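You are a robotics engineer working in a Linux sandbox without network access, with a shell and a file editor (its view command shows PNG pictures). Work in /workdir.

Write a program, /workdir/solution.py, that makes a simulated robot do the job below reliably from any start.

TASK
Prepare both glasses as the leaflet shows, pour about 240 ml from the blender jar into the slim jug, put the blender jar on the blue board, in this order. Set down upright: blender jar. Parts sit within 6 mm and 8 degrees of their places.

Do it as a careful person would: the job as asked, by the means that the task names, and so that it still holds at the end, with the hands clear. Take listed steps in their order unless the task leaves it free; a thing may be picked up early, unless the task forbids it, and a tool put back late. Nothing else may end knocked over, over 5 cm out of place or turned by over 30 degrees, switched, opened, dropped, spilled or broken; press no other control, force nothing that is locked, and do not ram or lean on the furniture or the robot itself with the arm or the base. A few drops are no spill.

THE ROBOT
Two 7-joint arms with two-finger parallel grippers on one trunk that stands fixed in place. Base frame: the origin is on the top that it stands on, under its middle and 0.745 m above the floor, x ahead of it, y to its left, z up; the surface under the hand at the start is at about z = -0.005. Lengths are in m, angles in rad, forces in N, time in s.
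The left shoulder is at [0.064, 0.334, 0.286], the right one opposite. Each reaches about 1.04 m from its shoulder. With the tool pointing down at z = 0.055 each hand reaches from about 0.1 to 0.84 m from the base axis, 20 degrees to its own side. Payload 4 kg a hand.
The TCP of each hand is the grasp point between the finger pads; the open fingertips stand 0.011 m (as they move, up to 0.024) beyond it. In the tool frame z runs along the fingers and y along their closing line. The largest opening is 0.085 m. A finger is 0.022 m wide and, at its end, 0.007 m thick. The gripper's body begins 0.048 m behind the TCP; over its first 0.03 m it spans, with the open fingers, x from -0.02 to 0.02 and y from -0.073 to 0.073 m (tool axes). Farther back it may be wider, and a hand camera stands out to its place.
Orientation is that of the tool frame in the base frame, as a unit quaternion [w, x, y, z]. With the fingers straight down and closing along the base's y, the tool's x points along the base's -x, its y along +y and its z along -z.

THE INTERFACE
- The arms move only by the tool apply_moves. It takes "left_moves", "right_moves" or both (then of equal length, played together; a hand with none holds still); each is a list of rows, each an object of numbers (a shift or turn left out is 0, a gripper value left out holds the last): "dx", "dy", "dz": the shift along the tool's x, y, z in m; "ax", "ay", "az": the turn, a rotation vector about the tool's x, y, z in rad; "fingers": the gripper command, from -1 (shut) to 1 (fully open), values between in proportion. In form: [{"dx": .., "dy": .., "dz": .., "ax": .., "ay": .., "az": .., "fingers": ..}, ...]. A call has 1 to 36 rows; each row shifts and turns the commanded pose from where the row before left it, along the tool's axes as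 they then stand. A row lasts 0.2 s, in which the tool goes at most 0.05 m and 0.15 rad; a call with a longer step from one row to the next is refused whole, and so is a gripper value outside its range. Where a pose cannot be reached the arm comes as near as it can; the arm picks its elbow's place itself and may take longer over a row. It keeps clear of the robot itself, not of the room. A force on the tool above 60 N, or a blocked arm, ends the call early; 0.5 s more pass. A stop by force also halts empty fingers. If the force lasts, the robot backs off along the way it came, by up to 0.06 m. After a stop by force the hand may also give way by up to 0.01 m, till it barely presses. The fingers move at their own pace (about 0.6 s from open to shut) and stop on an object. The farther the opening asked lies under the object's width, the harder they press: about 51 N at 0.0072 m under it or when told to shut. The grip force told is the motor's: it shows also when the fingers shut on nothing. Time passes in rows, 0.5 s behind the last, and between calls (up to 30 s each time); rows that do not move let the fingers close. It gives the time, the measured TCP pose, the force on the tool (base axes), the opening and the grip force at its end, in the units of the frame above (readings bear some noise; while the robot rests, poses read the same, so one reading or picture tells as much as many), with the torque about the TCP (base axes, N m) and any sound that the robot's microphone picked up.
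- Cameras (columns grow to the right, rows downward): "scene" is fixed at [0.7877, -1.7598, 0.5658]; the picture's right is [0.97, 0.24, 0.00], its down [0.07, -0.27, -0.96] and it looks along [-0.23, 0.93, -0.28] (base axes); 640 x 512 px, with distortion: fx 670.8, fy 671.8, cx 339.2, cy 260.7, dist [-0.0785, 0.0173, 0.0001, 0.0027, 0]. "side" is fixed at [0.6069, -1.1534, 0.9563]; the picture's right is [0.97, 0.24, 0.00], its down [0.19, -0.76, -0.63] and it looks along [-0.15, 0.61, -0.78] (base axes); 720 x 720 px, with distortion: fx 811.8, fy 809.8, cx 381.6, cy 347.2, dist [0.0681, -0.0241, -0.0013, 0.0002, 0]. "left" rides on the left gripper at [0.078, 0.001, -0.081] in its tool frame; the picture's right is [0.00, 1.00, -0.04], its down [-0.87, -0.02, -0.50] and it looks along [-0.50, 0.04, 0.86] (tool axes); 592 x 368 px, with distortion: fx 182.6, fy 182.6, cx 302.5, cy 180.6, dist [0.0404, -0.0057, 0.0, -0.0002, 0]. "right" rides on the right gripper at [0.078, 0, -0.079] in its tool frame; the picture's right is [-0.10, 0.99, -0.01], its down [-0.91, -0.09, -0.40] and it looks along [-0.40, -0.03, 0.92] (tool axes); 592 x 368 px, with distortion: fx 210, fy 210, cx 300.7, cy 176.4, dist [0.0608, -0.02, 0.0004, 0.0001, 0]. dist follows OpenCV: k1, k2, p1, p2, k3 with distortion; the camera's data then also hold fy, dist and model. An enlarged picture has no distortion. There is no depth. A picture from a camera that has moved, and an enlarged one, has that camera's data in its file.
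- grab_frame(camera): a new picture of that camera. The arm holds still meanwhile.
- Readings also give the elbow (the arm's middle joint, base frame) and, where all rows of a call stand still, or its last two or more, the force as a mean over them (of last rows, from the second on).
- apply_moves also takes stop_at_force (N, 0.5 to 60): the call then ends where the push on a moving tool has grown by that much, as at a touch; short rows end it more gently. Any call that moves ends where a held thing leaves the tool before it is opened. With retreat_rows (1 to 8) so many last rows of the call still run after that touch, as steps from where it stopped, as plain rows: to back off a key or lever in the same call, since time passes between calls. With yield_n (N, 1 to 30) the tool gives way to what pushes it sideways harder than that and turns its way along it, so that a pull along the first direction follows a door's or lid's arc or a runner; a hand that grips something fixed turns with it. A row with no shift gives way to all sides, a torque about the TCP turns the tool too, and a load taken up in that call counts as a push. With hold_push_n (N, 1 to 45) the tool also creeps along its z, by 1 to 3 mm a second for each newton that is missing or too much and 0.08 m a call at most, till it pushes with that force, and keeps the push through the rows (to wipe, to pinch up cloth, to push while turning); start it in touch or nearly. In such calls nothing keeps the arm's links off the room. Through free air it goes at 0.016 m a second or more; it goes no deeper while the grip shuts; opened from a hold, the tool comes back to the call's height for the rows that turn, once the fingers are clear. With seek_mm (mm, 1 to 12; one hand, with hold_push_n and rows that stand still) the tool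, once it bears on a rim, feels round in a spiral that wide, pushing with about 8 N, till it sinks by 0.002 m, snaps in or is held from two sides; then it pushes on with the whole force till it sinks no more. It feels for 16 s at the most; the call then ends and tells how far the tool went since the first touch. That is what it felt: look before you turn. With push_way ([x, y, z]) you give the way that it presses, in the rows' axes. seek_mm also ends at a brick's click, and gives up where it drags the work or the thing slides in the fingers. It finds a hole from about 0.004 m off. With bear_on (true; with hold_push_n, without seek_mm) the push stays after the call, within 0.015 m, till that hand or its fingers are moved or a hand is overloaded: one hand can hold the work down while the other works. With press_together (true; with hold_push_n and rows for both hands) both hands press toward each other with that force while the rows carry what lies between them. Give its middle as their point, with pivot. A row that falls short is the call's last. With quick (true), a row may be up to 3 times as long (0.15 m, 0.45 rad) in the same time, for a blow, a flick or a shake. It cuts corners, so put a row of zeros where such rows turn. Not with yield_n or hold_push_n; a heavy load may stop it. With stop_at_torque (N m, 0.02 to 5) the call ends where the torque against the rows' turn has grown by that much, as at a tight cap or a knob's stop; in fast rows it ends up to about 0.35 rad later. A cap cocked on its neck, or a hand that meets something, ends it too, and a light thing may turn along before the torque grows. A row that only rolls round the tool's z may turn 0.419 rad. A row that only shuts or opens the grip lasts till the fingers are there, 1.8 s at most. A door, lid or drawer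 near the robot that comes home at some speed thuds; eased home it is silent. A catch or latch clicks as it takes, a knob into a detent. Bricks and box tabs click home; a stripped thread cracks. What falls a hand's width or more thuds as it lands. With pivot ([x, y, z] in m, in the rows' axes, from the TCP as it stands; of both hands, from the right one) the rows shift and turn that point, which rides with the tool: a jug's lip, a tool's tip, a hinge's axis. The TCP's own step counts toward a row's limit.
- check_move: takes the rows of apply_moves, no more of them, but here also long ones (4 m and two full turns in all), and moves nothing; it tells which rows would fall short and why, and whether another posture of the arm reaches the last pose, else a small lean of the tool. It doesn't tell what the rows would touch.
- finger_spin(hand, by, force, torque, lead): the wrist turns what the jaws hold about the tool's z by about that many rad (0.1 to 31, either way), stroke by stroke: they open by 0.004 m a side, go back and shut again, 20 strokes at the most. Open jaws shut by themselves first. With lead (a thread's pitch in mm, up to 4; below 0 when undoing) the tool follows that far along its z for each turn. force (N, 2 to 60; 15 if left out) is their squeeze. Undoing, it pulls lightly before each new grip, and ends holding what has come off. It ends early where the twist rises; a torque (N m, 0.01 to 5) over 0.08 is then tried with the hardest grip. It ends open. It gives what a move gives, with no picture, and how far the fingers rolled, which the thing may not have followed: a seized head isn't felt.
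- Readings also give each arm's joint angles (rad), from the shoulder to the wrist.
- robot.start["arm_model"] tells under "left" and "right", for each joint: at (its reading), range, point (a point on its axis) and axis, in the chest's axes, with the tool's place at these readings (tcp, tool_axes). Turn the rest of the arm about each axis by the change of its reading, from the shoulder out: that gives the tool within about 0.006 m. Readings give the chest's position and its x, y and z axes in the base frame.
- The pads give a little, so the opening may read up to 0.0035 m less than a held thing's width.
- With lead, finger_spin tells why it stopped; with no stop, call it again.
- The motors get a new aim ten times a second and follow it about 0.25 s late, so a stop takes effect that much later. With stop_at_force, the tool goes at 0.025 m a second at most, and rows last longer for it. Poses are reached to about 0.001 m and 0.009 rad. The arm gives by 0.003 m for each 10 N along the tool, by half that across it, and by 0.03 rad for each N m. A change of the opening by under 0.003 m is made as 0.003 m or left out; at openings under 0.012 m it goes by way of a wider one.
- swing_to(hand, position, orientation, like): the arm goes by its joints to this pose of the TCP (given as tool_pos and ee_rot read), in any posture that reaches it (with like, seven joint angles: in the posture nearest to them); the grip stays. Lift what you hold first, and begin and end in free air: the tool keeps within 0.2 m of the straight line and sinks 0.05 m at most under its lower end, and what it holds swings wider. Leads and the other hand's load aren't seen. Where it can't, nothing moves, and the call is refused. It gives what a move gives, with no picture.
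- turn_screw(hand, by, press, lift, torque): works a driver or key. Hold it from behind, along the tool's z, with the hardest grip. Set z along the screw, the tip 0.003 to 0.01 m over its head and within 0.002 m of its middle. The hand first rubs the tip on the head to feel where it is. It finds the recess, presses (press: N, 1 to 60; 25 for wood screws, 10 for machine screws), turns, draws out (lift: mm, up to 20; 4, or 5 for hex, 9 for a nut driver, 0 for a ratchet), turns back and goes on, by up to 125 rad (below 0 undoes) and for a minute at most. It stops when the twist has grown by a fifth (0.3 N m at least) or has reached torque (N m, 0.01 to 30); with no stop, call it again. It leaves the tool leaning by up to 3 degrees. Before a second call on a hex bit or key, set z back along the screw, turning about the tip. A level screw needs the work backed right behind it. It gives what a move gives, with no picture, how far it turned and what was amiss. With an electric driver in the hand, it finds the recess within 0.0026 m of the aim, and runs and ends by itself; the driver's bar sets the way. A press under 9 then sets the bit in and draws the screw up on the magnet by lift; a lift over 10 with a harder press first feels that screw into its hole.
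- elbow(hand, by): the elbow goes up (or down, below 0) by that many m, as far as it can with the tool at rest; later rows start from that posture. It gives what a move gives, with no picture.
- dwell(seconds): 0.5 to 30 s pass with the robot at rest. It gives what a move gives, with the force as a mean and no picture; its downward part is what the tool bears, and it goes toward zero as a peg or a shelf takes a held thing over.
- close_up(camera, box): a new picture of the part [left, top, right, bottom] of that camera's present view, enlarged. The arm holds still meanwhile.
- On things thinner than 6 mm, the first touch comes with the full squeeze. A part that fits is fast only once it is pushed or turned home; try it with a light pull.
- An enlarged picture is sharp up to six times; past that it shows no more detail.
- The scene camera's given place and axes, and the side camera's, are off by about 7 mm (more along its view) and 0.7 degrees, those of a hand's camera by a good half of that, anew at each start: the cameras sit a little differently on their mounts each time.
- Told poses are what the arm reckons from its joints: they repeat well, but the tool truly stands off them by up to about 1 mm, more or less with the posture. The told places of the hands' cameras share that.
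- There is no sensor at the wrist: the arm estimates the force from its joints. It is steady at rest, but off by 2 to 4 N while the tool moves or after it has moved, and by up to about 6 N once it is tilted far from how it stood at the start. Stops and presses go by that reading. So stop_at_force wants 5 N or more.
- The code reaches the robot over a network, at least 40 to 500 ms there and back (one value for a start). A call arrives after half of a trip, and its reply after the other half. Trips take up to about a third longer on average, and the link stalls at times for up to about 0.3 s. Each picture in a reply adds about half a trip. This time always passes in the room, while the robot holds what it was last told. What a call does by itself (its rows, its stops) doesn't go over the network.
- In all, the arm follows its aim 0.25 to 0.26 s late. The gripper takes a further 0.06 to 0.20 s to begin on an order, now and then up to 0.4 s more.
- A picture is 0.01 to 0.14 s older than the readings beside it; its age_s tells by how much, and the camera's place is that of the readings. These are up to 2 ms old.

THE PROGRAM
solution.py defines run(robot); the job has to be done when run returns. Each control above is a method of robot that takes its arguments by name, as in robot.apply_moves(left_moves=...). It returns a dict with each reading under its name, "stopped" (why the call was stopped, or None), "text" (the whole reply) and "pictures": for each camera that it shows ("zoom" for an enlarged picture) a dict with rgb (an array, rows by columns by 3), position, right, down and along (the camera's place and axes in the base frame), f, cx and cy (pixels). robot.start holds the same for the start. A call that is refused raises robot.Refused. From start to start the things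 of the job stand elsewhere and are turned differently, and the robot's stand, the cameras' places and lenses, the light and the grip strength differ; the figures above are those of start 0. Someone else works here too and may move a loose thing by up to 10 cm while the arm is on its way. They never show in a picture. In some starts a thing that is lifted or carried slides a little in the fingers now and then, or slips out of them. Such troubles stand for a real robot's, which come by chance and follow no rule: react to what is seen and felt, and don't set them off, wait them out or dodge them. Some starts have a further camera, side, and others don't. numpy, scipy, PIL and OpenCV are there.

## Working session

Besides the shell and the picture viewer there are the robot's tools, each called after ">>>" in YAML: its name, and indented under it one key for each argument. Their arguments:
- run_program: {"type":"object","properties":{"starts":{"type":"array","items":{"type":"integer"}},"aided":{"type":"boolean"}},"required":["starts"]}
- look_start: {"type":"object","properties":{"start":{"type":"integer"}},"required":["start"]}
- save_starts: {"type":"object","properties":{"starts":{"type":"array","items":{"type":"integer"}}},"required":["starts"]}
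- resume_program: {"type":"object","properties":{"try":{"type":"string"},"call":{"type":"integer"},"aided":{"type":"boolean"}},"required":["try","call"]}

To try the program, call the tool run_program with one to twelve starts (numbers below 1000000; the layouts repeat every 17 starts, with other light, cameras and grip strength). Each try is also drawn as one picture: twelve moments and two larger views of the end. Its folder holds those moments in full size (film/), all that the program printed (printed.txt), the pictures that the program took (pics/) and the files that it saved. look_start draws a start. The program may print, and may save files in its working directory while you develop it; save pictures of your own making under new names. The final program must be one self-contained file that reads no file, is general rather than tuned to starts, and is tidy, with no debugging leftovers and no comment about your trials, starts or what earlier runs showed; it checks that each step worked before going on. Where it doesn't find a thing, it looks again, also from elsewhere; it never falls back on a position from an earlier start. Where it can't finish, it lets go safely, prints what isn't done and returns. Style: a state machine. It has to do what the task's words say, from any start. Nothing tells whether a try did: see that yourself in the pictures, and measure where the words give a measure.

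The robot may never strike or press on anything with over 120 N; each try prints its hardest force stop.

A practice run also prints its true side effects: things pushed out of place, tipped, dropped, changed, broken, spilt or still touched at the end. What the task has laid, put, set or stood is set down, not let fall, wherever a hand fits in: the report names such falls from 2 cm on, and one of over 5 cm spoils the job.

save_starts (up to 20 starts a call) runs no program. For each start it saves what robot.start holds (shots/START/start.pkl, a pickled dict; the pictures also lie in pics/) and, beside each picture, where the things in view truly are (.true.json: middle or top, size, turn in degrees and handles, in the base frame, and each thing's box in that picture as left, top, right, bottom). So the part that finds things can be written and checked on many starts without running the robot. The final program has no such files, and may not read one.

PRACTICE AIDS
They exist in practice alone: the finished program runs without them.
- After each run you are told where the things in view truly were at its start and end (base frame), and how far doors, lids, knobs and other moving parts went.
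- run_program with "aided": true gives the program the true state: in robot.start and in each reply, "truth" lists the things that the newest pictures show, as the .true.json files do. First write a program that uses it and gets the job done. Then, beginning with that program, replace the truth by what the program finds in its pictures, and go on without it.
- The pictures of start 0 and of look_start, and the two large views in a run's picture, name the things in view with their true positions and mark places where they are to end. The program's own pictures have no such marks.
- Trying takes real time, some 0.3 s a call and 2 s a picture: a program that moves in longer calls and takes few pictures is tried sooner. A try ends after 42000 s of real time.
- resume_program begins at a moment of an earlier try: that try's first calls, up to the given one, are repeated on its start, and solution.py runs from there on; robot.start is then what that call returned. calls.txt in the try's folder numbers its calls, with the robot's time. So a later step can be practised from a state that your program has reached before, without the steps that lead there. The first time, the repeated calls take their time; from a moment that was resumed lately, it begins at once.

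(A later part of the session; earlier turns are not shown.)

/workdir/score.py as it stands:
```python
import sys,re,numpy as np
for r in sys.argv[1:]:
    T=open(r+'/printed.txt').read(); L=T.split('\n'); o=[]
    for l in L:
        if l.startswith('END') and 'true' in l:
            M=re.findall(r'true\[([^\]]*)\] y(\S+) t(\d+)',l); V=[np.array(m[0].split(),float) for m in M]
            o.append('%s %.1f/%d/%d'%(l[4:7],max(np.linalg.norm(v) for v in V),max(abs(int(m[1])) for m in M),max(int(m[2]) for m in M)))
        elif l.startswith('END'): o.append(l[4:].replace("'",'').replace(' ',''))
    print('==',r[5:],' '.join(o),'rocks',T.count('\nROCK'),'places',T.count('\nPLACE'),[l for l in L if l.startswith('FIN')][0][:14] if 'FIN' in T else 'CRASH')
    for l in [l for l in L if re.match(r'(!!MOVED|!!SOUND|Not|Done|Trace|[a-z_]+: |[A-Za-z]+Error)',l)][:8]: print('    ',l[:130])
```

>>> run_program:
  starts: [10,23,26,7,8,12]
  aided: true

```text
start 10: the program ran to its end; ended at 1486 s after 611 calls; force stops 0; side effects: none; picture: runs/027_start10/film.png
truly, at the start (base frame, m): teak glass stand middle [0.462, -0.615, 0.018], turned -40.0 degrees; steel glass saucer middle [0.292, -0.64, 0.019], turned -112.0 degrees; juice glass middle [0.412, -0.42, 0.049], turned -83.0 degrees; big ice cube middle [0.395, -0.731, 0.029], turned -160.0 degrees; lime wheel middle [0.25, -0.402, 0.045], turned -140.0 degrees; steel glass saucer middle [0.21, -0.545, 0.019], turned -30.0 degrees; juice glass middle [0.573, -0.795, 0.049], turned -66.0 degrees; big ice cube middle [0.386, -0.792, 0.029], turned 95.0 degrees; lime wheel middle [0.297, -0.362, 0.045], turned -140.0 degrees; blender jar middle [0.674, -0.711, 0.067], turned -22.0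 degrees; slim jug middle [0.581, -0.565, 0.078], turned -90.0 degrees; blue board middle [0.449, -0.614, 0.004], turned -50.0 degrees; basket middle [0.445, 0.029, 0.013], turned 130.0 degrees; napkin middle [0.284, -0.108, 0.013], its own corners [[0.298, -0.161, -0.002], [0.208, -0.114, 0.021], [0.227, -0.116, 0.012], [0.377, -0.115, -0.002]], 29% lying open; small steel cup middle [0.274, -0.382, 0.03], turned -50.0 degrees
truly, at the end (base frame, m): teak glass stand middle [0.461, -0.617, 0.018], turned -41.0 degrees; steel glass saucer middle [0.507, -0.659, 0.031], turned -108.0 degrees; juice glass middle [0.413, -0.574, 0.065], turned -118.0 degrees; big ice cube middle [0.41, -0.573, 0.045], turned -43.0 degrees; lime wheel middle [0.402, -0.541, 0.1], turned 109.0 degrees; steel glass saucer middle [0.413, -0.576, 0.031], turned -34.0 degrees; juice glass middle [0.507, -0.657, 0.065], turned -12.0 degrees; big ice cube middle [0.507, -0.654, 0.045], turned -39.0 degrees; lime wheel middle [0.541, -0.663, 0.1], turned -10.0 degrees; blender jar middle [0.538, -0.797, 0.067], turned -141.0 degrees; slim jug middle [0.509, -0.552, 0.038], turned -125.0 degrees; blue board middle [0.449, -0.614, 0.004], turned -50.0 degrees; oval ice dish middle [0.397, -0.768, 0.016], turned -90.0 degrees; small steel cup middle [0.274, -0.382, 0.03], turned -50.0 degrees; juice leaflet middle [0.65, -0.366, 0.131], turned -49.0 degrees; coffee filter leaflet middle [0.261, 0.378, 0.131], turned -50.0 degrees
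truly, parts that move: yellow sweet box right front ear turns from 90 (shut) to 0 (open) degrees: -0 at the start, -0 to -0 on the way, -0 at the end; yellow sweet box inner wall turns from 90 (shut) to 0 (open) degrees: 0 at the start, 0 to 0 on the way, 0 at the end

start 23: the program ran to its end; ended at 698 s after 271 calls; force stops 0; side effects: none; picture: runs/027_start23/film.png
truly, at the start (base frame, m): teak glass stand middle [0.481, -0.506, 0.011], turned -52.0 degrees; steel glass saucer middle [0.359, -0.56, 0.012], turned 96.0 degrees; juice glass middle [0.386, -0.352, 0.042], turned -92.0 degrees; big ice cube middle [0.415, -0.699, 0.022], turned -8.0 degrees; lime wheel middle [0.259, -0.337, 0.039], turned -137.0 degrees; steel glass saucer middle [0.259, -0.455, 0.012], turned 96.0 degrees; juice glass middle [0.587, -0.722, 0.042], turned -46.0 degrees; big ice cube middle [0.467, -0.681, 0.022], turned 71.0 degrees; lime wheel middle [0.302, -0.296, 0.039], turned -137.0 degrees; blender jar middle [0.699, -0.612, 0.059], turned 56.0 degrees; slim jug middle [0.598, -0.482, 0.071], turned -59.0 degrees; blue board middle [0.468, -0.537, -0.003], turned -47.0 degrees; napkin middle [0.288, -0.066, 0.006], its own corners [[0.306, -0.117, -0.009], [0.213, -0.078, 0.014], [0.232, -0.078, 0.005], [0.381, -0.065, -0.009]], 29% lying open; basket middle [0.437, 0.084, 0.006], turned 135.0 degrees
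truly, at the end (base frame, m): teak glass stand middle [0.514, -0.537, 0.011], turned -52.0 degrees; steel glass saucer middle [0.551, -0.586, 0.024], turned 61.0 degrees; juice glass middle [0.478, -0.491, 0.058], turned 169.0 degrees; big ice cube middle [0.478, -0.493, 0.038], turned -53.0 degrees; lime wheel middle [0.473, -0.457, 0.093], turned -82.0 degrees; steel glass saucer middle [0.476, -0.489, 0.024], turned 75.0 degrees; juice glass middle [0.553, -0.586, 0.058], turned -22.0 degrees; big ice cube middle [0.553, -0.589, 0.038], turned -52.0 degrees; lime wheel middle [0.585, -0.601, 0.093], turned 158.0 degrees; blender jar middle [0.432, -0.342, 0.059], turned 100.0 degrees; slim jug middle [0.598, -0.482, 0.071], turned -59.0 degrees; blue board middle [0.468, -0.537, -0.003], turned -47.0 degrees; oval ice dish middle [0.442, -0.691, 0.009], turned 19.0 degrees; small steel cup middle [0.28, -0.316, 0.023], turned -47.0 degrees; juice leaflet middle [0.67, -0.265, 0.123], turned -38.0 degrees; napkin middle [0.288, -0.066, 0.006], its own corners [[0.306, -0.117, -0.009], [0.213, -0.078, 0.014], [0.232, -0.078, 0.005], [0.381, -0.065, -0.009]], 29% lying open
truly, parts that move: yellow sweet box right front ear turns from 90 (shut) to 0 (open) degrees: -0 at the start, -0 to -0 on the way, -0 at the end

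start 26: the program ran to its end; ended at 589 s after 221 calls; force stops 0; side effects: none; picture: runs/027_start26/film.png
truly, at the start (base frame, m): teak glass stand middle [0.488, -0.59, 0.013], turned -48.0 degrees; steel glass saucer middle [0.327, -0.635, 0.014], turned 25.0 degrees; juice glass middle [0.404, -0.382, 0.044], turned -14.0 degrees; big ice cube middle [0.453, -0.716, 0.024], turned 11.0 degrees; lime wheel middle [0.267, -0.399, 0.041], turned -138.0 degrees; steel glass saucer middle [0.264, -0.502, 0.014], turned 71.0 degrees; juice glass middle [0.561, -0.807, 0.044], turned 117.0 degrees; big ice cube middle [0.402, -0.709, 0.024], turned -16.0 degrees; lime wheel middle [0.311, -0.359, 0.041], turned -138.0 degrees; blender jar middle [0.699, -0.675, 0.062], turned -95.0 degrees; slim jug middle [0.623, -0.546, 0.073], turned 164.0 degrees; blue board middle [0.473, -0.603, -0.001], turned -48.0 degrees; basket middle [0.423, 0.053, 0.008], turned 134.0 degrees; napkin middle [0.272, -0.094, 0.008], its own corners [[0.289, -0.146, -0.007], [0.196, -0.105, 0.016], [0.215, -0.106, 0.007], [0.365, -0.095, -0.007]], 29% lying open
truly, at the end (base frame, m): teak glass stand middle [0.488, -0.589, 0.013], turned -48.0 degrees; steel glass saucer middle [0.529, -0.635, 0.026], turned 40.0 degrees; juice glass middle [0.445, -0.541, 0.06], turned -44.0 degrees; big ice cube middle [0.528, -0.632, 0.04], turned -48.0 degrees; lime wheel middle [0.438, -0.507, 0.095], turned 102.0 degrees; steel glass saucer middle [0.446, -0.543, 0.026], turned 57.0 degrees; juice glass middle [0.527, -0.635, 0.06], turned -168.0 degrees; big ice cube middle [0.443, -0.543, 0.04], turned -48.0 degrees; lime wheel middle [0.561, -0.644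, 0.095], turned -18.0 degrees; blender jar middle [0.625, -0.722, 0.062], turned -160.0 degrees; slim jug middle [0.623, -0.546, 0.073], turned 164.0 degrees; blue board middle [0.473, -0.603, -0.001], turned -48.0 degrees; oval ice dish middle [0.427, -0.721, 0.011], turned 158.0 degrees; small steel cup middle [0.289, -0.378, 0.025], turned -48.0 degrees; juice leaflet middle [0.672, -0.339, 0.126], turned -49.0 degrees; coffee filter leaflet middle [0.218, 0.389, 0.126], turned -46.0 degrees
truly, parts that move: yellow sweet box right front ear turns from 90 (shut) to 0 (open) degrees: -0 at the start, -0 to -0 on the way, -0 at the end; yellow sweet box inner wall turns from 90 (shut) to 0 (open) degrees: 0 at the start, 0 to 0 on the way, 0 at the end

start 7: the program ran to its end; ended at 651 s after 241 calls; force stops 0; side effects: none; picture: runs/027_start7/film.png
truly, at the start (base frame, m): teak glass stand middle [0.552, -0.551, 0.015], turned -53.0 degrees; steel glass saucer middle [0.376, -0.58, 0.015], turned -125.0 degrees; juice glass middle [0.455, -0.348, 0.046], turned 89.0 degrees; big ice cube middle [0.525, -0.689, 0.026], turned -38.0 degrees; lime wheel middle [0.304, -0.37, 0.041], turned -134.0 degrees; steel glass saucer middle [0.278, -0.493, 0.015], turned -175.0 degrees; juice glass middle [0.638, -0.733, 0.046], turned 103.0 degrees; big ice cube middle [0.507, -0.742, 0.026], turned -174.0 degrees; lime wheel middle [0.343, -0.329, 0.041], turned -134.0 degrees; blender jar middle [0.773, -0.621, 0.063], turned -172.0 degrees; slim jug middle [0.647, -0.489, 0.074], turned 158.0 degrees; blue board middle [0.523, -0.561, 0.001], turned -44.0 degrees; napkin middle [0.304, -0.076, 0.009], its own corners [[0.323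, -0.128, -0.005], [0.229, -0.091, 0.018], [0.248, -0.09, 0.008], [0.397, -0.073, -0.005]], 29% lying open; basket middle [0.448, 0.078, 0.01], turned 136.0 degrees; juice leaflet middle [0.695, -0.263, 0.127], turned -51.0 degrees
truly, at the end (base frame, m): teak glass stand middle [0.552, -0.552, 0.015], turned -53.0 degrees; steel glass saucer middle [0.589, -0.6, 0.027], turned -162.0 degrees; juice glass middle [0.515, -0.504, 0.062], turned 155.0 degrees; big ice cube middle [0.512, -0.503, 0.041], turned -51.0 degrees; lime wheel middle [0.511, -0.469, 0.097], turned -83.0 degrees; steel glass saucer middle [0.514, -0.503, 0.027], turned 178.0 degrees; juice glass middle [0.59, -0.602, 0.062], turned 169.0 degrees; big ice cube middle [0.592, -0.603, 0.041], turned -51.0 degrees; lime wheel middle [0.622, -0.615, 0.097], turned -23.0 degrees; blender jar middle [0.685, -0.702, 0.063], turned -160.0 degrees; slim jug middle [0.647, -0.489, 0.074], turned 158.0 degrees; blue board middle [0.523, -0.561, 0.001], turned -44.0 degrees; oval ice dish middle [0.51, -0.714, 0.013], turned -96.0 degrees; small steel cup middle [0.323, -0.35, 0.026], turned -44.0 degrees; juice leaflet middle [0.695, -0.263, 0.127], turned -51.0 degrees; coffee filter leaflet middle [0.227, 0.404, 0.127], turned -44.0 degrees
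truly, parts that move: yellow sweet box right front ear turns from 90 (shut) to 0 (open) degrees: -0 at the start, -0 to -0 on the way, -0 at the end; yellow sweet box inner wall turns from 90 (shut) to 0 (open) degrees: 0 at the start, 0 to 0 on the way, 0 at the end

start 8: the program ran to its end; ended at 583 s after 225 calls; force stops 0; side effects: none; picture: runs/027_start8/film.png
truly, at the start (base frame, m): teak glass stand middle [0.461, -0.58, 0.016], turned -54.0 degrees; steel glass saucer middle [0.318, -0.628, 0.017], turned 149.0 degrees; juice glass middle [0.381, -0.38, 0.047], turned 123.0 degrees; big ice cube middle [0.388, -0.738, 0.027], turned 9.0 degrees; lime wheel middle [0.234, -0.393, 0.046], turned -139.0 degrees; steel glass saucer middle [0.183, -0.52, 0.017], turned 50.0 degrees; juice glass middle [0.534, -0.771, 0.047], turned 29.0 degrees; big ice cube middle [0.44, -0.745, 0.027], turned 70.0 degrees; lime wheel middle [0.277, -0.355, 0.046], turned -139.0 degrees; blender jar middle [0.669, -0.703, 0.064], turned -48.0 degrees; slim jug middle [0.571, -0.537, 0.076], turned 148.0 degrees; blue board middle [0.436, -0.601, 0.002], turned -49.0 degrees
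truly, at the end (base frame, m): teak glass stand middle [0.461, -0.58, 0.016], turned -54.0 degrees; steel glass saucer middle [0.498, -0.629, 0.029], turned 113.0 degrees; juice glass middle [0.426, -0.526, 0.063], turned 103.0 degrees; big ice cube middle [0.426, -0.526, 0.043], turned -54.0 degrees; lime wheel middle [0.423, -0.491, 0.098], turned 96.0 degrees; steel glass saucer middle [0.425, -0.529, 0.029], turned 15.0 degrees; juice glass middle [0.501, -0.628, 0.063], turned 38.0 degrees; big ice cube middle [0.5, -0.629, 0.043], turned -55.0 degrees; lime wheel middle [0.533, -0.642, 0.098], turned 156.0 degrees; blender jar middle [0.625, -0.697, 0.064], turned -143.0 degrees; slim jug middle [0.571, -0.537, 0.076], turned 148.0 degrees; blue board middle [0.436, -0.601, 0.002], turned -49.0 degrees; oval ice dish middle [0.414, -0.736, 0.014], turned -20.0 degrees; small steel cup middle [0.254, -0.376, 0.029], turned -49.0 degrees; juice leaflet middle [0.642, -0.347, 0.128], turned -53.0 degrees
truly, parts that move: yellow sweet box right front ear turns from 90 (shut) to 0 (open) degrees: -0 at the start, -0 to -0 on the way, -0 at the end; yellow sweet box inner wall turns from 90 (shut) to 0 (open) degrees: 0 at the start, 0 to 0 on the way, 0 at the end; yellow sweet box wall top turns from 90 (shut) to 0 (open) degrees: -0 at the start, -0 to -0 on the way, -0 at the end

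start 12: the program ran to its end; ended at 641 s after 262 calls; force stops 0; side effects: none; picture: runs/027_start12/film.png
truly, at the start (base frame, m): teak glass stand middle [0.466, -0.558, 0.017], turned -54.0 degrees; steel glass saucer middle [0.329, -0.613, 0.018], turned -71.0 degrees; juice glass middle [0.387, -0.371, 0.048], turned -174.0 degrees; big ice cube middle [0.382, -0.752, 0.028], turned 15.0 degrees; lime wheel middle [0.25, -0.375, 0.043], turned -139.0 degrees; steel glass saucer middle [0.217, -0.498, 0.018], turned 100.0 degrees; juice glass middle [0.557, -0.769, 0.048], turned 60.0 degrees; big ice cube middle [0.408, -0.683, 0.028], turned -49.0 degrees; lime wheel middle [0.294, -0.337, 0.043], turned -139.0 degrees; blender jar middle [0.67, -0.687, 0.065], turned -109.0 degrees; slim jug middle [0.599, -0.53, 0.077], turned 179.0 degrees; blue board middle [0.45, -0.586, 0.003], turned -49.0 degrees; small steel cup middle [0.272, -0.356, 0.028], turned -49.0 degrees
truly, at the end (base frame, m): teak glass stand middle [0.466, -0.557, 0.017], turned -54.0 degrees; steel glass saucer middle [0.503, -0.606, 0.03], turned -58.0 degrees; juice glass middle [0.43, -0.505, 0.064], turned 136.0 degrees; big ice cube middle [0.503, -0.607, 0.044], turned -55.0 degrees; lime wheel middle [0.426, -0.47, 0.099], turned 96.0 degrees; steel glass saucer middle [0.43, -0.507, 0.03], turned 95.0 degrees; juice glass middle [0.504, -0.605, 0.064], turned 116.0 degrees; big ice cube middle [0.432, -0.505, 0.044], turned -54.0 degrees; lime wheel middle [0.536, -0.617, 0.099], turned 156.0 degrees; blender jar middle [0.62, -0.666, 0.065], turned -140.0 degrees; slim jug middle [0.599, -0.53, 0.077], turned 179.0 degrees; blue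 board middle [0.45, -0.586, 0.003], turned -49.0 degrees; oval ice dish middle [0.392, -0.717, 0.015], turned 73.0 degrees; small steel cup middle [0.272, -0.356, 0.028], turned -49.0 degrees; juice leaflet middle [0.675, -0.333, 0.129], turned -40.0 degrees
truly, parts that move: yellow sweet box right front ear turns from 90 (shut) to 0 (open) degrees: -0 at the start, -0 to -0 on the way, -0 at the end; yellow sweet box inner wall turns from 90 (shut) to 0 (open) degrees: 0 at the start, 0 to 0 on the way, 0 at the end
```

```bash
cd /workdir; python score.py runs/027_*
```

```text
== 027_start10 sau 1.5/0/0 gla 2.6/0/0 ice 5.4/2/0 lim 2.5/1/0 [(jug,89,0.038),(jar,0,0.067)] rocks 2 places 9 FIN 611 1486.1
     !!MOVED 21 56.3 slim jug [0.581, -0.565, 0.078] -90.0 -> [0.504, -0.562, 0.039] -129.0 89 hand [ 0.4696 -0.5676  0.1961]
     !!MOVED 64 159.1 slim jug [0.508, -0.56, 0.039] -127.0 -> [0.509, -0.552, 0.038] -126.0 89 hand [ 0.4827 -0.7059  0.0477]
     aim_jar: the slim jug is not where it was
     take_jar: no slim jug is found
     take_jar: no slim jug is found
     take_jar: no slim jug is found
     take_jar: no slim jug is found
     Not done: the jug is seen to hold 0 ml instead of 240
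== 027_start12 sau 1.3/0/0 gla 2.7/0/0 ice 3.1/1/0 lim 4.7/0/0 [(jug,0,0.077),(jar,0,0.065)] rocks 0 places 8 FIN 262 641.4 
     !!MOVED 34 87.6 steel glass saucer [0.217, -0.498, 0.018] 100.0 -> [0.279, -0.474, 0.018] 100.0 0 hand [ 0.2324 -0.5794  0.071 ]
     fetch: the saucer is not where it was
     Done; the jug holds about 245 ml.
== 027_start23 sau 1.2/0/0 gla 3.6/0/0 ice 5.4/1/0 lim 4.1/0/0 [(jug,0,0.071),(jar,0,0.059)] rocks 0 places 8 FIN 271 697.7 
     touch: the stand is not felt where it is seen
     Done; the jug holds about 254 ml.
== 027_start26 sau 0.5/0/0 gla 2.5/0/0 ice 3.5/0/0 lim 2.7/0/0 [(jar,0,0.062),(jug,0,0.073)] rocks 0 places 8 FIN 221 589.1 
     Done; the jug holds about 248 ml.
== 027_start7 sau 1.9/0/0 gla 1.6/0/0 ice 3.2/2/0 lim 1.4/0/0 [(jar,0,0.063),(jug,0,0.074)] rocks 0 places 8 FIN 241 651.1 
     fetch: the saucer is not where it was
     Done; the jug holds about 243 ml.
== 027_start8 sau 1.3/0/0 gla 4.1/0/0 ice 4.1/1/0 lim 4.6/0/0 [(jar,0,0.064),(jug,0,0.076)] rocks 0 places 8 FIN 225 583.1 
     Done; the jug holds about 246 ml.
```

```bash
cd /workdir && wc -l src/*.py && ls runs | tail -20 && ls runs/027_start10 && cat runs/027_start10/printed.txt | head -60 && head -40 runs/027_start10/calls.txt
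```

```text
  113 src/a_geom.py
  174 src/b_arm.py
  152 src/c_view.py
   81 src/d_shapes.py
   83 src/e_find.py
   97 src/f_juice.py
  122 src/g_plan.py
  132 src/h_bench.py
  372 src/i_job.py
    4 src/j_run.py
   94 src/x_collect.py
   38 src/x_ice.py
   81 src/x_spy.py
    6 src/y_dry.py
   22 src/y_hold.py
    8 src/y_jar.py
    8 src/y_pour.py
   12 src/y_pour2.py
    8 src/y_resume.py
   15 src/y_short.py
 1622 total
020_start13
020_start22
020_start3
021_start13
021_start22
022_start22
023_start22
024_start15
024_start6
025_start6
026_start10
026_start16
026_start23
026_start26
027_start10
027_start12
027_start23
027_start26
027_start7
027_start8
calls.txt
film
film.png
log.pkl
pics
printed.txt
solution.py
SURVEY 1 t3 saucer0
   20 z0 0.0090 by 0.0020 [0.01]
   20 survey stand:1 blender jar:1 saucer:1 saucer:1 ice dish:2 glass:1 glass:1 slim jug:0 lime wheel:17 lime wheel:19 ice cube:8 ice cube:7
TOUCH 20 t41 saucer0
!!MOVED 21 56.3 slim jug [0.581, -0.565, 0.078] -90.0 -> [0.504, -0.562, 0.039] -129.0 89 hand [ 0.4696 -0.5676  0.1961]
   22 fit stand 1.00 [-0.1 -0.9] 1 true[0.5 0.1 1. ] y-0 t0
   24 short 8.7
   27 fit stand 1.02 [-0.2 -0.2] 0 true[0.7 0.3 1. ] y-0 t0
   27 z0 0.0095 by 0.0005 [0.01]
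   29 fit stand 1.00 [-0.   0.4] 0 true[ 0.7 -0.1  0.5] y-0 t0
FETCH 29 t72 saucer0
   31 fit saucer 1.79 [-0.3 -0.5] 0 true[ 0.6 -0.4  0.5] y-0 t0
   31 strain 0.29
   33 fit saucer 0.94 [0.7 0.6] 0 true[-0.  -0.3  0.5] y0 t0
   35 grasp b37 s-90 f0 w 0.004 83.7 F [-0.6  0.  -0.3] true[ 0.9 -0.1  0.1] y-0 t1 j3 -0.4
PLACE 35 t87 saucer0
   37 carry b37 s-90 f0 w 0.004 84.4 F [-1.9 -0.9 -2.1] true[ 1.7  0.5 -0.6] y0 t2 j3 -0.4
   38 lower b37 s-90 f0 w 0.004 84.6 F [-1.9  0.   3.1] true[ 1.3 -0.7  0.3] y0 t0 j3 -0.4
   42 fit stand 0.99 [-0.4 -0.6] 0 true[1.1 0.5 0.5] y-0 t0
   42 fit saucer 1.67 [ 0.2 -0.9] 0 true[0.4 0.5 0.5] y0 t0
   44 fit stand 1.00 [-0. -0.] 0 true[1.1 0.5 0.5] y-0 t0
FETCH 44 t107 saucer1
   46 fit saucer 1.78 [-0.2 -0. ] 0 true[0.9 0.2 0.5] y-0 t0
   46 strain 0.41
   48 fit saucer 0.95 [0.  0.9] -0 true[-0.  -0.   0.5] y-0 t0
   50 grasp b37 s-90 f0 w 0.0043 84.2 F [-0.8 -1.5 -0.3] true[ 1.1 -0.1 -0.8] y0 t1 j3 0.4
PLACE 50 t121 saucer1
   52 carry b37 s-90 f0 w 0.0043 85.1 F [-0.5  0.  -1.4] true[ 0.6 -0.  -1. ] y0 t1 j3 0.3
   53 short 18.8
   53 lower b37 s-90 f0 w 0.0043 84.5 F [-1.3 -2.9  0. ] true[ 0.4 -0.  -0.6] y-0 t1 j3 0.3
   57 fit stand 0.88 [-0.2  0.1] -0 true[1.4 0.4 0.5] y-0 t0
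   57 fit saucer 1.12 [  6.9 -10. ] 0 true[-0.9  0.4  4.5] y-0 t1
   57 strain 0.47
   59 fit saucer 0.74 [-5.6  1.1] 0 true[ 5.  -1.8  4.5] y-0 t1
   61 grasp b37 s-90 f0 w 0.004 84.8 F [-0.3 -0.8  0.8] true[ 4.1 -0.3  3.5] y0 t1 j3 0.3
PLACE 61 t150 saucer1
   63 carry b37 s-90 f0 w 0.004 85.0 F [-0.9 -3.1 -2.3] true[ 3.7 -0.2  3.4] y-0 t1 j3 0.3
!!MOVED 64 159.1 slim jug [0.508, -0.56, 0.039] -127.0 -> [0.509, -0.552, 0.038] -126.0 89 hand [ 0.4827 -0.7059  0.0477]
   64 lower b37 s-90 f0 w 0.004 84.2 F [-0.7 -1.   2.5] true[ 4.  -0.6  3.2] y0 t1 j3 0.3
   68 fit stand 0.96 [ 0.4 -0.3] 0 true[ 1.7 -0.   0.5] y-0 t0
   68 fit saucer 1.62 [ 0.9 -3.6] 0 true[0.3 1.  1.5] y0 t2
   70 fit saucer 1.83 [-0.1 -0.7] 0 true[0.6 0.5 0.5] y0 t0
FETCH 70 t171 glass0
   72 fit glass 1.20 [-0.1  0.4] 0 true[0.4 0.6 0. ] y0 t0
   72 strain 0.10
   74 fit glass 0.83 [-0.4  0.6] 0 true[-0.2 -1.   0. ] y0 t0
   76 grasp b-15 s0 f0 w 0.0719 86.9 F [ 0.7 -0.4 -0.2] true[0.2 0.5 0. ] y-0 t0 j3 -0.0
PLACE 76 t184 glass0
   78 carry b-15 s0 f0 w 0.0719 87.6 F [-0.5  0.4 -1.5] true[ 0.6 -0.   0.6] y-0 t0 j3 0.1
   79 short 2.8
   79 lower b-15 s0 f0 w 0.0719 87.4 F [-2.1 -0.8 -0.4] true[0.2 0.3 0.2] y-0 t0 j3 0.1
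   83 fit saucer 0.74 [-0.4  0. ] 0 true[ 1.  -0.2  0.5] y0 t0
   83 fit glass 1.39 [-0.2  0.2] 0 true[0.6 0.3 0. ] y-0 t0
   85 fit saucer 1.67 [ 1.2 -3.6] 0 true[-0.1  1.   1.5] y0 t2
FETCH 85 t208 glass1
   87 fit glass 1.28 [ 0.5 -1. ] 0 true[-0.1  0.2  0. ] y0 t0
   87 strain 0.12
   89 fit glass 0.94 [-0.   0.4] 0 true[ 0.2 -0.2  0. ] y-0 t0
   91 grasp b-15 s0 f0 w 0.0725 87.1 F [ 0.7 -0.2  0.1] true[ 0.5  0.6 -0.9] y-0 t0 j3 0.4
PLACE 91 t222 glass1
1 3.0 s apply_moves
2 3.1 s grab_frame
3 3.2 s grab_frame
4 10.8 s swing_to
5 12.6 s apply_moves
6 12.6 s grab_frame
7 17.2 s apply_moves
8 17.3 s grab_frame
9 20.5 s apply_moves
10 20.6 s grab_frame
11 24.4 s apply_moves
12 24.5 s grab_frame
13 28.1 s apply_moves
14 28.1 s grab_frame
15 33.4 s apply_moves
16 33.4 s grab_frame
17 36.2 s apply_moves
18 36.3 s grab_frame
19 40.7 s apply_moves
20 40.8 s grab_frame
21 56.3 s apply_moves
22 56.4 s close_up
23 61.2 s apply_moves
24 64.4 s apply_moves
25 65.2 s apply_moves
26 69.4 s apply_moves
27 69.4 s close_up
28 71.8 s apply_moves
29 71.8 s close_up
30 75.8 s apply_moves
31 75.8 s close_up
32 83.3 s apply_moves
33 83.4 s close_up
34 85.8 s apply_moves
35 87.0 s apply_moves
36 88.7 s apply_moves
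37 91.8 s apply_moves
38 96.4 s apply_moves
39 98.3 s apply_moves
40 99.7 s apply_moves
```

```bash
cd /workdir && cat src/a_geom.py src/b_arm.py
```

```text
"""Prepare two glasses as the leaflet shows, pour 240 ml into the slim jug, park the blender jar.

The right arm does the job and finds everything with its own camera. The work is a state
machine (class Job): each state does one step, checks it and names the state that follows.
Lengths are in m and angles in rad; heights of things are taken from the board's top.
"""
from collections import Counter, namedtuple
from contextlib import suppress
from copy import copy
from itertools import combinations, product

import cv2
import numpy as np
from scipy.ndimage import map_coordinates
from scipy.optimize import least_squares
from scipy.spatial.transform import Rotation

rad = np.radians
UP = np.array([0.0, 0.0, 1.0])
FINGERS_DOWN = np.diag([-1.0, 1.0, -1.0])
Pose = namedtuple("Pose", "p R")
Match = namedtuple("Match", "pose score")
STILL = Pose(np.zeros(3), np.eye(3))


class Trouble(Exception):
    """A step did not go as it should."""


# ---------------------------------------------------------------- geometry

def wrap(angle, period=2 * np.pi):
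    return (angle + period / 2) % period - period / 2


def unit(v):
    return v / np.linalg.norm(v, axis=-1, keepdims=True)


def toward(angle):
    """The level unit vector(s) with this bearing."""
    return np.stack([np.cos(angle), np.sin(angle), np.zeros_like(angle, float)], axis=-1)


def bearing(v):
    return np.arctan2(v[..., 1], v[..., 0])


def apart(a, b):
    """The distance seen from above."""
    return np.linalg.norm((a - b)[..., :2], axis=-1)


def at_height(p, z):
    return np.array([p[0], p[1], z])


def turn(vector):
    return Rotation.from_rotvec(vector).as_matrix()


def turn_vector(R):
    return Rotation.from_matrix(R).as_rotvec()


def yawed(angle):
    c, s = np.cos(angle), np.sin(angle)
    return np.array([[c, -s, 0], [s, c, 0], [0, 0, 1]])


def pitched(angle):
    return turn([0, angle, 0])


def shifted(pose, by):
    return Pose(pose.p + by, pose.R)


def backed(pose, by):
    """The pose drawn back along the fingers."""
    return shifted(pose, -by * pose.R[:, 2])


def chain(a, b):
    return Pose(a.p + a.R @ b.p, a.R @ b.R)


def inverse(a):
    return Pose(-a.R.T @ a.p, a.R.T)


def spun(pose, angle):
    """The pose turned about the vertical through it."""
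    return Pose(pose.p, yawed(angle) @ pose.R)


def levelled(pose):
    return Pose(pose.p, yawed(bearing(pose.R[:, 0])))


def placed_at(pose, rows):
    """Rows that begin with x, y, z in the pose's frame, brought into the outer frame."""
    rows = np.asarray(rows, float)
    return np.column_stack([pose.p + rows[:, :3] @ pose.R.T, rows[:, 3:]])


def lean_and_heading(R):
    """Split a tool orientation into a lean (a level rotation vector) and a turn about the vertical."""
    axis = np.cross(-UP, R[:, 2])
    lean = axis * np.arctan2(np.linalg.norm(axis), -R[2, 2]) / max(np.linalg.norm(axis), 1e-9)
    return lean, bearing(-(turn(-lean) @ R)[:, 0])


# ---------------------------------------------------------------- the arm

WIDEST = 0.085


def fingertip(width):
    """How far the fingertips stand beyond the TCP at this opening."""
    return np.sqrt(0.0575 ** 2 - (width / 2 - 0.0057) ** 2) - 0.033


def hand_balls(width):
    """Balls (x, y, z, radius) in the tool frame that cover the fingers, gripper, camera and wrist."""
    end, half = fingertip(width), width / 2
    balls = [(0, 0, -0.1, 0.04), (0, 0, -0.13, 0.042), (0.085, 0, -0.092, 0.022), (0.055, 0, -0.11, 0.015),
             (-0.045, 0, -0.105, 0.025), (0.055, 0.025, -0.155, 0.028), (0.055, -0.025, -0.155, 0.028)]
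    balls += [(0, 0, -z, 0.05) for z in (0.17, 0.22, 0.27, 0.31)]
    for side in (-1, 1):
        balls += [(x, side * (half + 0.0065), end - z, 0.0065) for x in (-0.005, 0.005) for z in (0.005, 0.017, 0.03)]
        balls += [(0, side * (half + 0.016), end - 0.052, 0.018), (0, side * (half / 2 + 0.038), -0.052, 0.018),
                  (0, side * 0.056, -0.078, 0.019)]
    return np.array(balls)


def tool_pose(reply, hand):
    w, x, y, z = reply[f"{hand}_ee_rot"]
    return Pose(np.array(reply[f"{hand}_tool_pos"]), Rotation.from_quat([x, y, z, w]).as_matrix())


def rows_along(poses):
    steps = [chain(inverse(before), after) for before, after in zip(poses, poses[1:])]
    return [dict(zip(("dx", "dy", "dz", "ax", "ay", "az"), map(float, [*p, *turn_vector(R)]))) for p, R in steps]


class Arm:
    """The right arm: absolute poses on top of the robot's relative rows."""

    def __init__(self, robot):
        self.robot = robot
        model = robot.start["arm_model"]["right"]
        joints = np.array(model["point"])
        self.shoulder = np.array([*joints[0, :2], joints[1, 2]]) + robot.start["chest position"]
        self.upper = np.linalg.norm(joints[3] - joints[1])
        self.fore = np.linalg.norm(joints[5] - joints[3])
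        self.hand = np.linalg.norm(model["tcp"] - joints[5])
        self.read(robot.start)
        self.aim = self.pose

    def read(self, reply):
        self.pose, self.left_hand = tool_pose(reply, "right"), tool_pose(reply, "left")
        self.width = reply["right_gripper_width"]
        self.squeeze = reply["right_grip_force"]
        self.force = np.array(reply["right_ft_force"])
        self.elbow = np.array(reply["right_elbow"])

    def wrist(self, pose):
        return pose.p - self.hand * pose.R[:, 2] - self.shoulder

    def ease(self, poses):
        """How far (in rad, roughly) the joints stay from their ends with the elbow up; below 0: out of reach."""
        def angle(a, b):
            return np.arccos(np.clip(np.sum(a * b, 1), -1, 1))

        wrist, R = np.array([self.wrist(pose) for pose in poses]), np.array([pose.R for pose in poses])
        span = np.linalg.norm(wrist, axis=1, keepdims=True)
        bend = (span ** 2 - self.upper ** 2 - self.fore ** 2) / (2 * self.upper * self.fore)
        if np.abs(bend).max() >= 1:
            return 0.7 - np.abs(bend).max()
        elbow = np.arccos(bend)
        hinge = unit(np.cross(UP, wrist))
        dip = np.arctan2(self.upper * np.sin(elbow), self.fore + self.upper * bend)
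        forearm = (np.cos(dip) * wrist + np.sin(dip) * np.cross(hinge, wrist)) / span
        knuckle = unit(np.cross(forearm, R[:, :, 2]))
        nod, twist, roll = angle(forearm, R[:, :, 2]), angle(hinge, knuckle), angle(knuckle, -R[:, :, 1])
        return min(map(np.min, (elbow - 0.3, 2.45 - elbow, nod - 0.25, 1.96 - nod, 1.6 - twist, 2.85 - roll,
                                5 * (np.hypot(wrist[:, 0], wrist[:, 1]) - 0.17))))

    def home_heading(self, p):
        """The heading at this place that has the last joint in the middle of its range."""
        return bearing(p - self.shoulder) + np.pi

    def way(self, start, goal, step=0.04, swing=0.14):
        """Poses from start to goal, turning the way round that the last joint allows."""
        ends = []
        for pose in (start, goal):
            lean, heading = lean_and_heading(pose.R)
            home = bearing(self.wrist(pose)) + np.pi
            ends.append((lean, home + wrap(heading - home)))
        (lean0, heading0), (lean1, heading1) = ends
        if abs(wrap(heading1 - heading0)) < 0.3 and apart(start.p, goal.p) < 0.08:
            heading1 = heading0 + wrap(heading1 - heading0)
        angle = abs(heading1 - heading0) + np.linalg.norm(lean1 - lean0)
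        count = int(np.ceil(max(np.linalg.norm(goal.p - start.p) / step, angle / swing, 1)))
        return [Pose(start.p + t * (goal.p - start.p),
                     turn(lean0 + t * (lean1 - lean0)) @ yawed(heading0 + t * (heading1 - heading0)) @ FINGERS_DOWN)
                for t in np.arange(1, count + 1) / count]

    def follow(self, poses, width=None, rest=0, **options):
        """One row for each pose. Returns why the robot stopped early, or None."""
        poses = list(poses) + [poses[-1]] * rest
        for first in range(0, len(poses), 36):
            part = [self.aim] + poses[first:first + 36]
            rows = rows_along(part)
            if width is not None:
                rows[0]["fingers"] = float(np.clip(2 * width / WIDEST - 1, -1, 1))
            reply = self.robot.apply_moves(right_moves=rows, **options)
            self.read(reply)
            self.aim = part[-1]
            if reply["stopped"]:
                on_line = "row's line" in reply["stopped"]
                self.aim = self.nearest_on(part) if on_line else self.pose
                return reply["stopped"]
            miss = chain(inverse(self.aim), self.pose)
            if np.linalg.norm(miss.p) > 0.012 or np.linalg.norm(turn_vector(miss.R)) > 0.08:
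                self.aim = self.pose
                with suppress(self.robot.Refused):
                    self.swing(self.pose)
                return "the arm fell short"
        return None

    def nearest_on(self, poses):
        """The pose on this path that is nearest to the measured one."""
        found = []
        for a, b in zip(poses, poses[1:]):
            line = b.p - a.p
            t = np.clip((self.pose.p - a.p) @ line / max(line @ line, 1e-12), 0, 1)
            found.append(Pose(a.p + t * line, a.R @ turn(t * turn_vector(a.R.T @ b.R))))
        return min(found, key=lambda pose: np.linalg.norm(pose.p - self.pose.p))

    def move(self, *goals, width=None, rest=0, step=0.04, swing=0.14):
        """Go through free air by way of these poses."""
        poses = [self.aim]
        for goal in goals:
            poses += self.way(poses[-1], goal, step, swing)
        stopped = self.follow(poses[1:], width, rest)
        if stopped:
            raise Trouble(stopped)

    def feel(self, goal, force, step=0.005):
        """Creep toward the goal till something pushes back. Returns how far short of it that was."""
        stopped = self.follow(self.way(self.aim, goal, step), stop_at_force=force)
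        if stopped and "as much as was asked" not in stopped:
            raise Trouble(stopped)
        return np.linalg.norm(goal.p - self.aim.p)

    def jaws(self, width):
        self.follow([self.aim], width)
        return self.width

    def draw_in_left(self):
        """Draw the idle left hand in toward its shoulder."""
        start, shoulder = self.left_hand, self.shoulder * (1, -1, 1)
        way = (apart(shoulder, start.p) - 0.3) * toward(bearing(shoulder - start.p))
        reply = self.robot.apply_moves(left_moves=rows_along([shifted(start, t * way) for t in np.linspace(0, 1, 13)]))
        self.read(reply)
        if reply["stopped"]:
            raise Trouble(reply["stopped"])

    def raise_elbow(self):
        """Long turns let the elbow wander sideways; put it back on top."""
        if abs((self.elbow - self.shoulder) @ unit(np.cross(UP, self.wrist(self.pose)))) > 0.08:
            self.swing(self.aim)
            self.follow([self.aim], rest=2)

    def swing(self, pose):
        """Go by the joints to this pose, with the elbow up."""
        x, y, z, w = map(float, Rotation.from_matrix(pose.R).as_quat())
        reach = float(bearing(self.wrist(pose)))
        roll = float(wrap(lean_and_heading(pose.R)[1] - reach - np.pi))
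        reply = self.robot.swing_to(hand="right", position=[float(v) for v in pose.p], orientation=[w, x, y, z],
                                    like=[reach, 0.3, 0.0, 1.5, 0.0, 1.3, roll])
        self.read(reply)
        self.aim = self.pose if reply["stopped"] else pose
```

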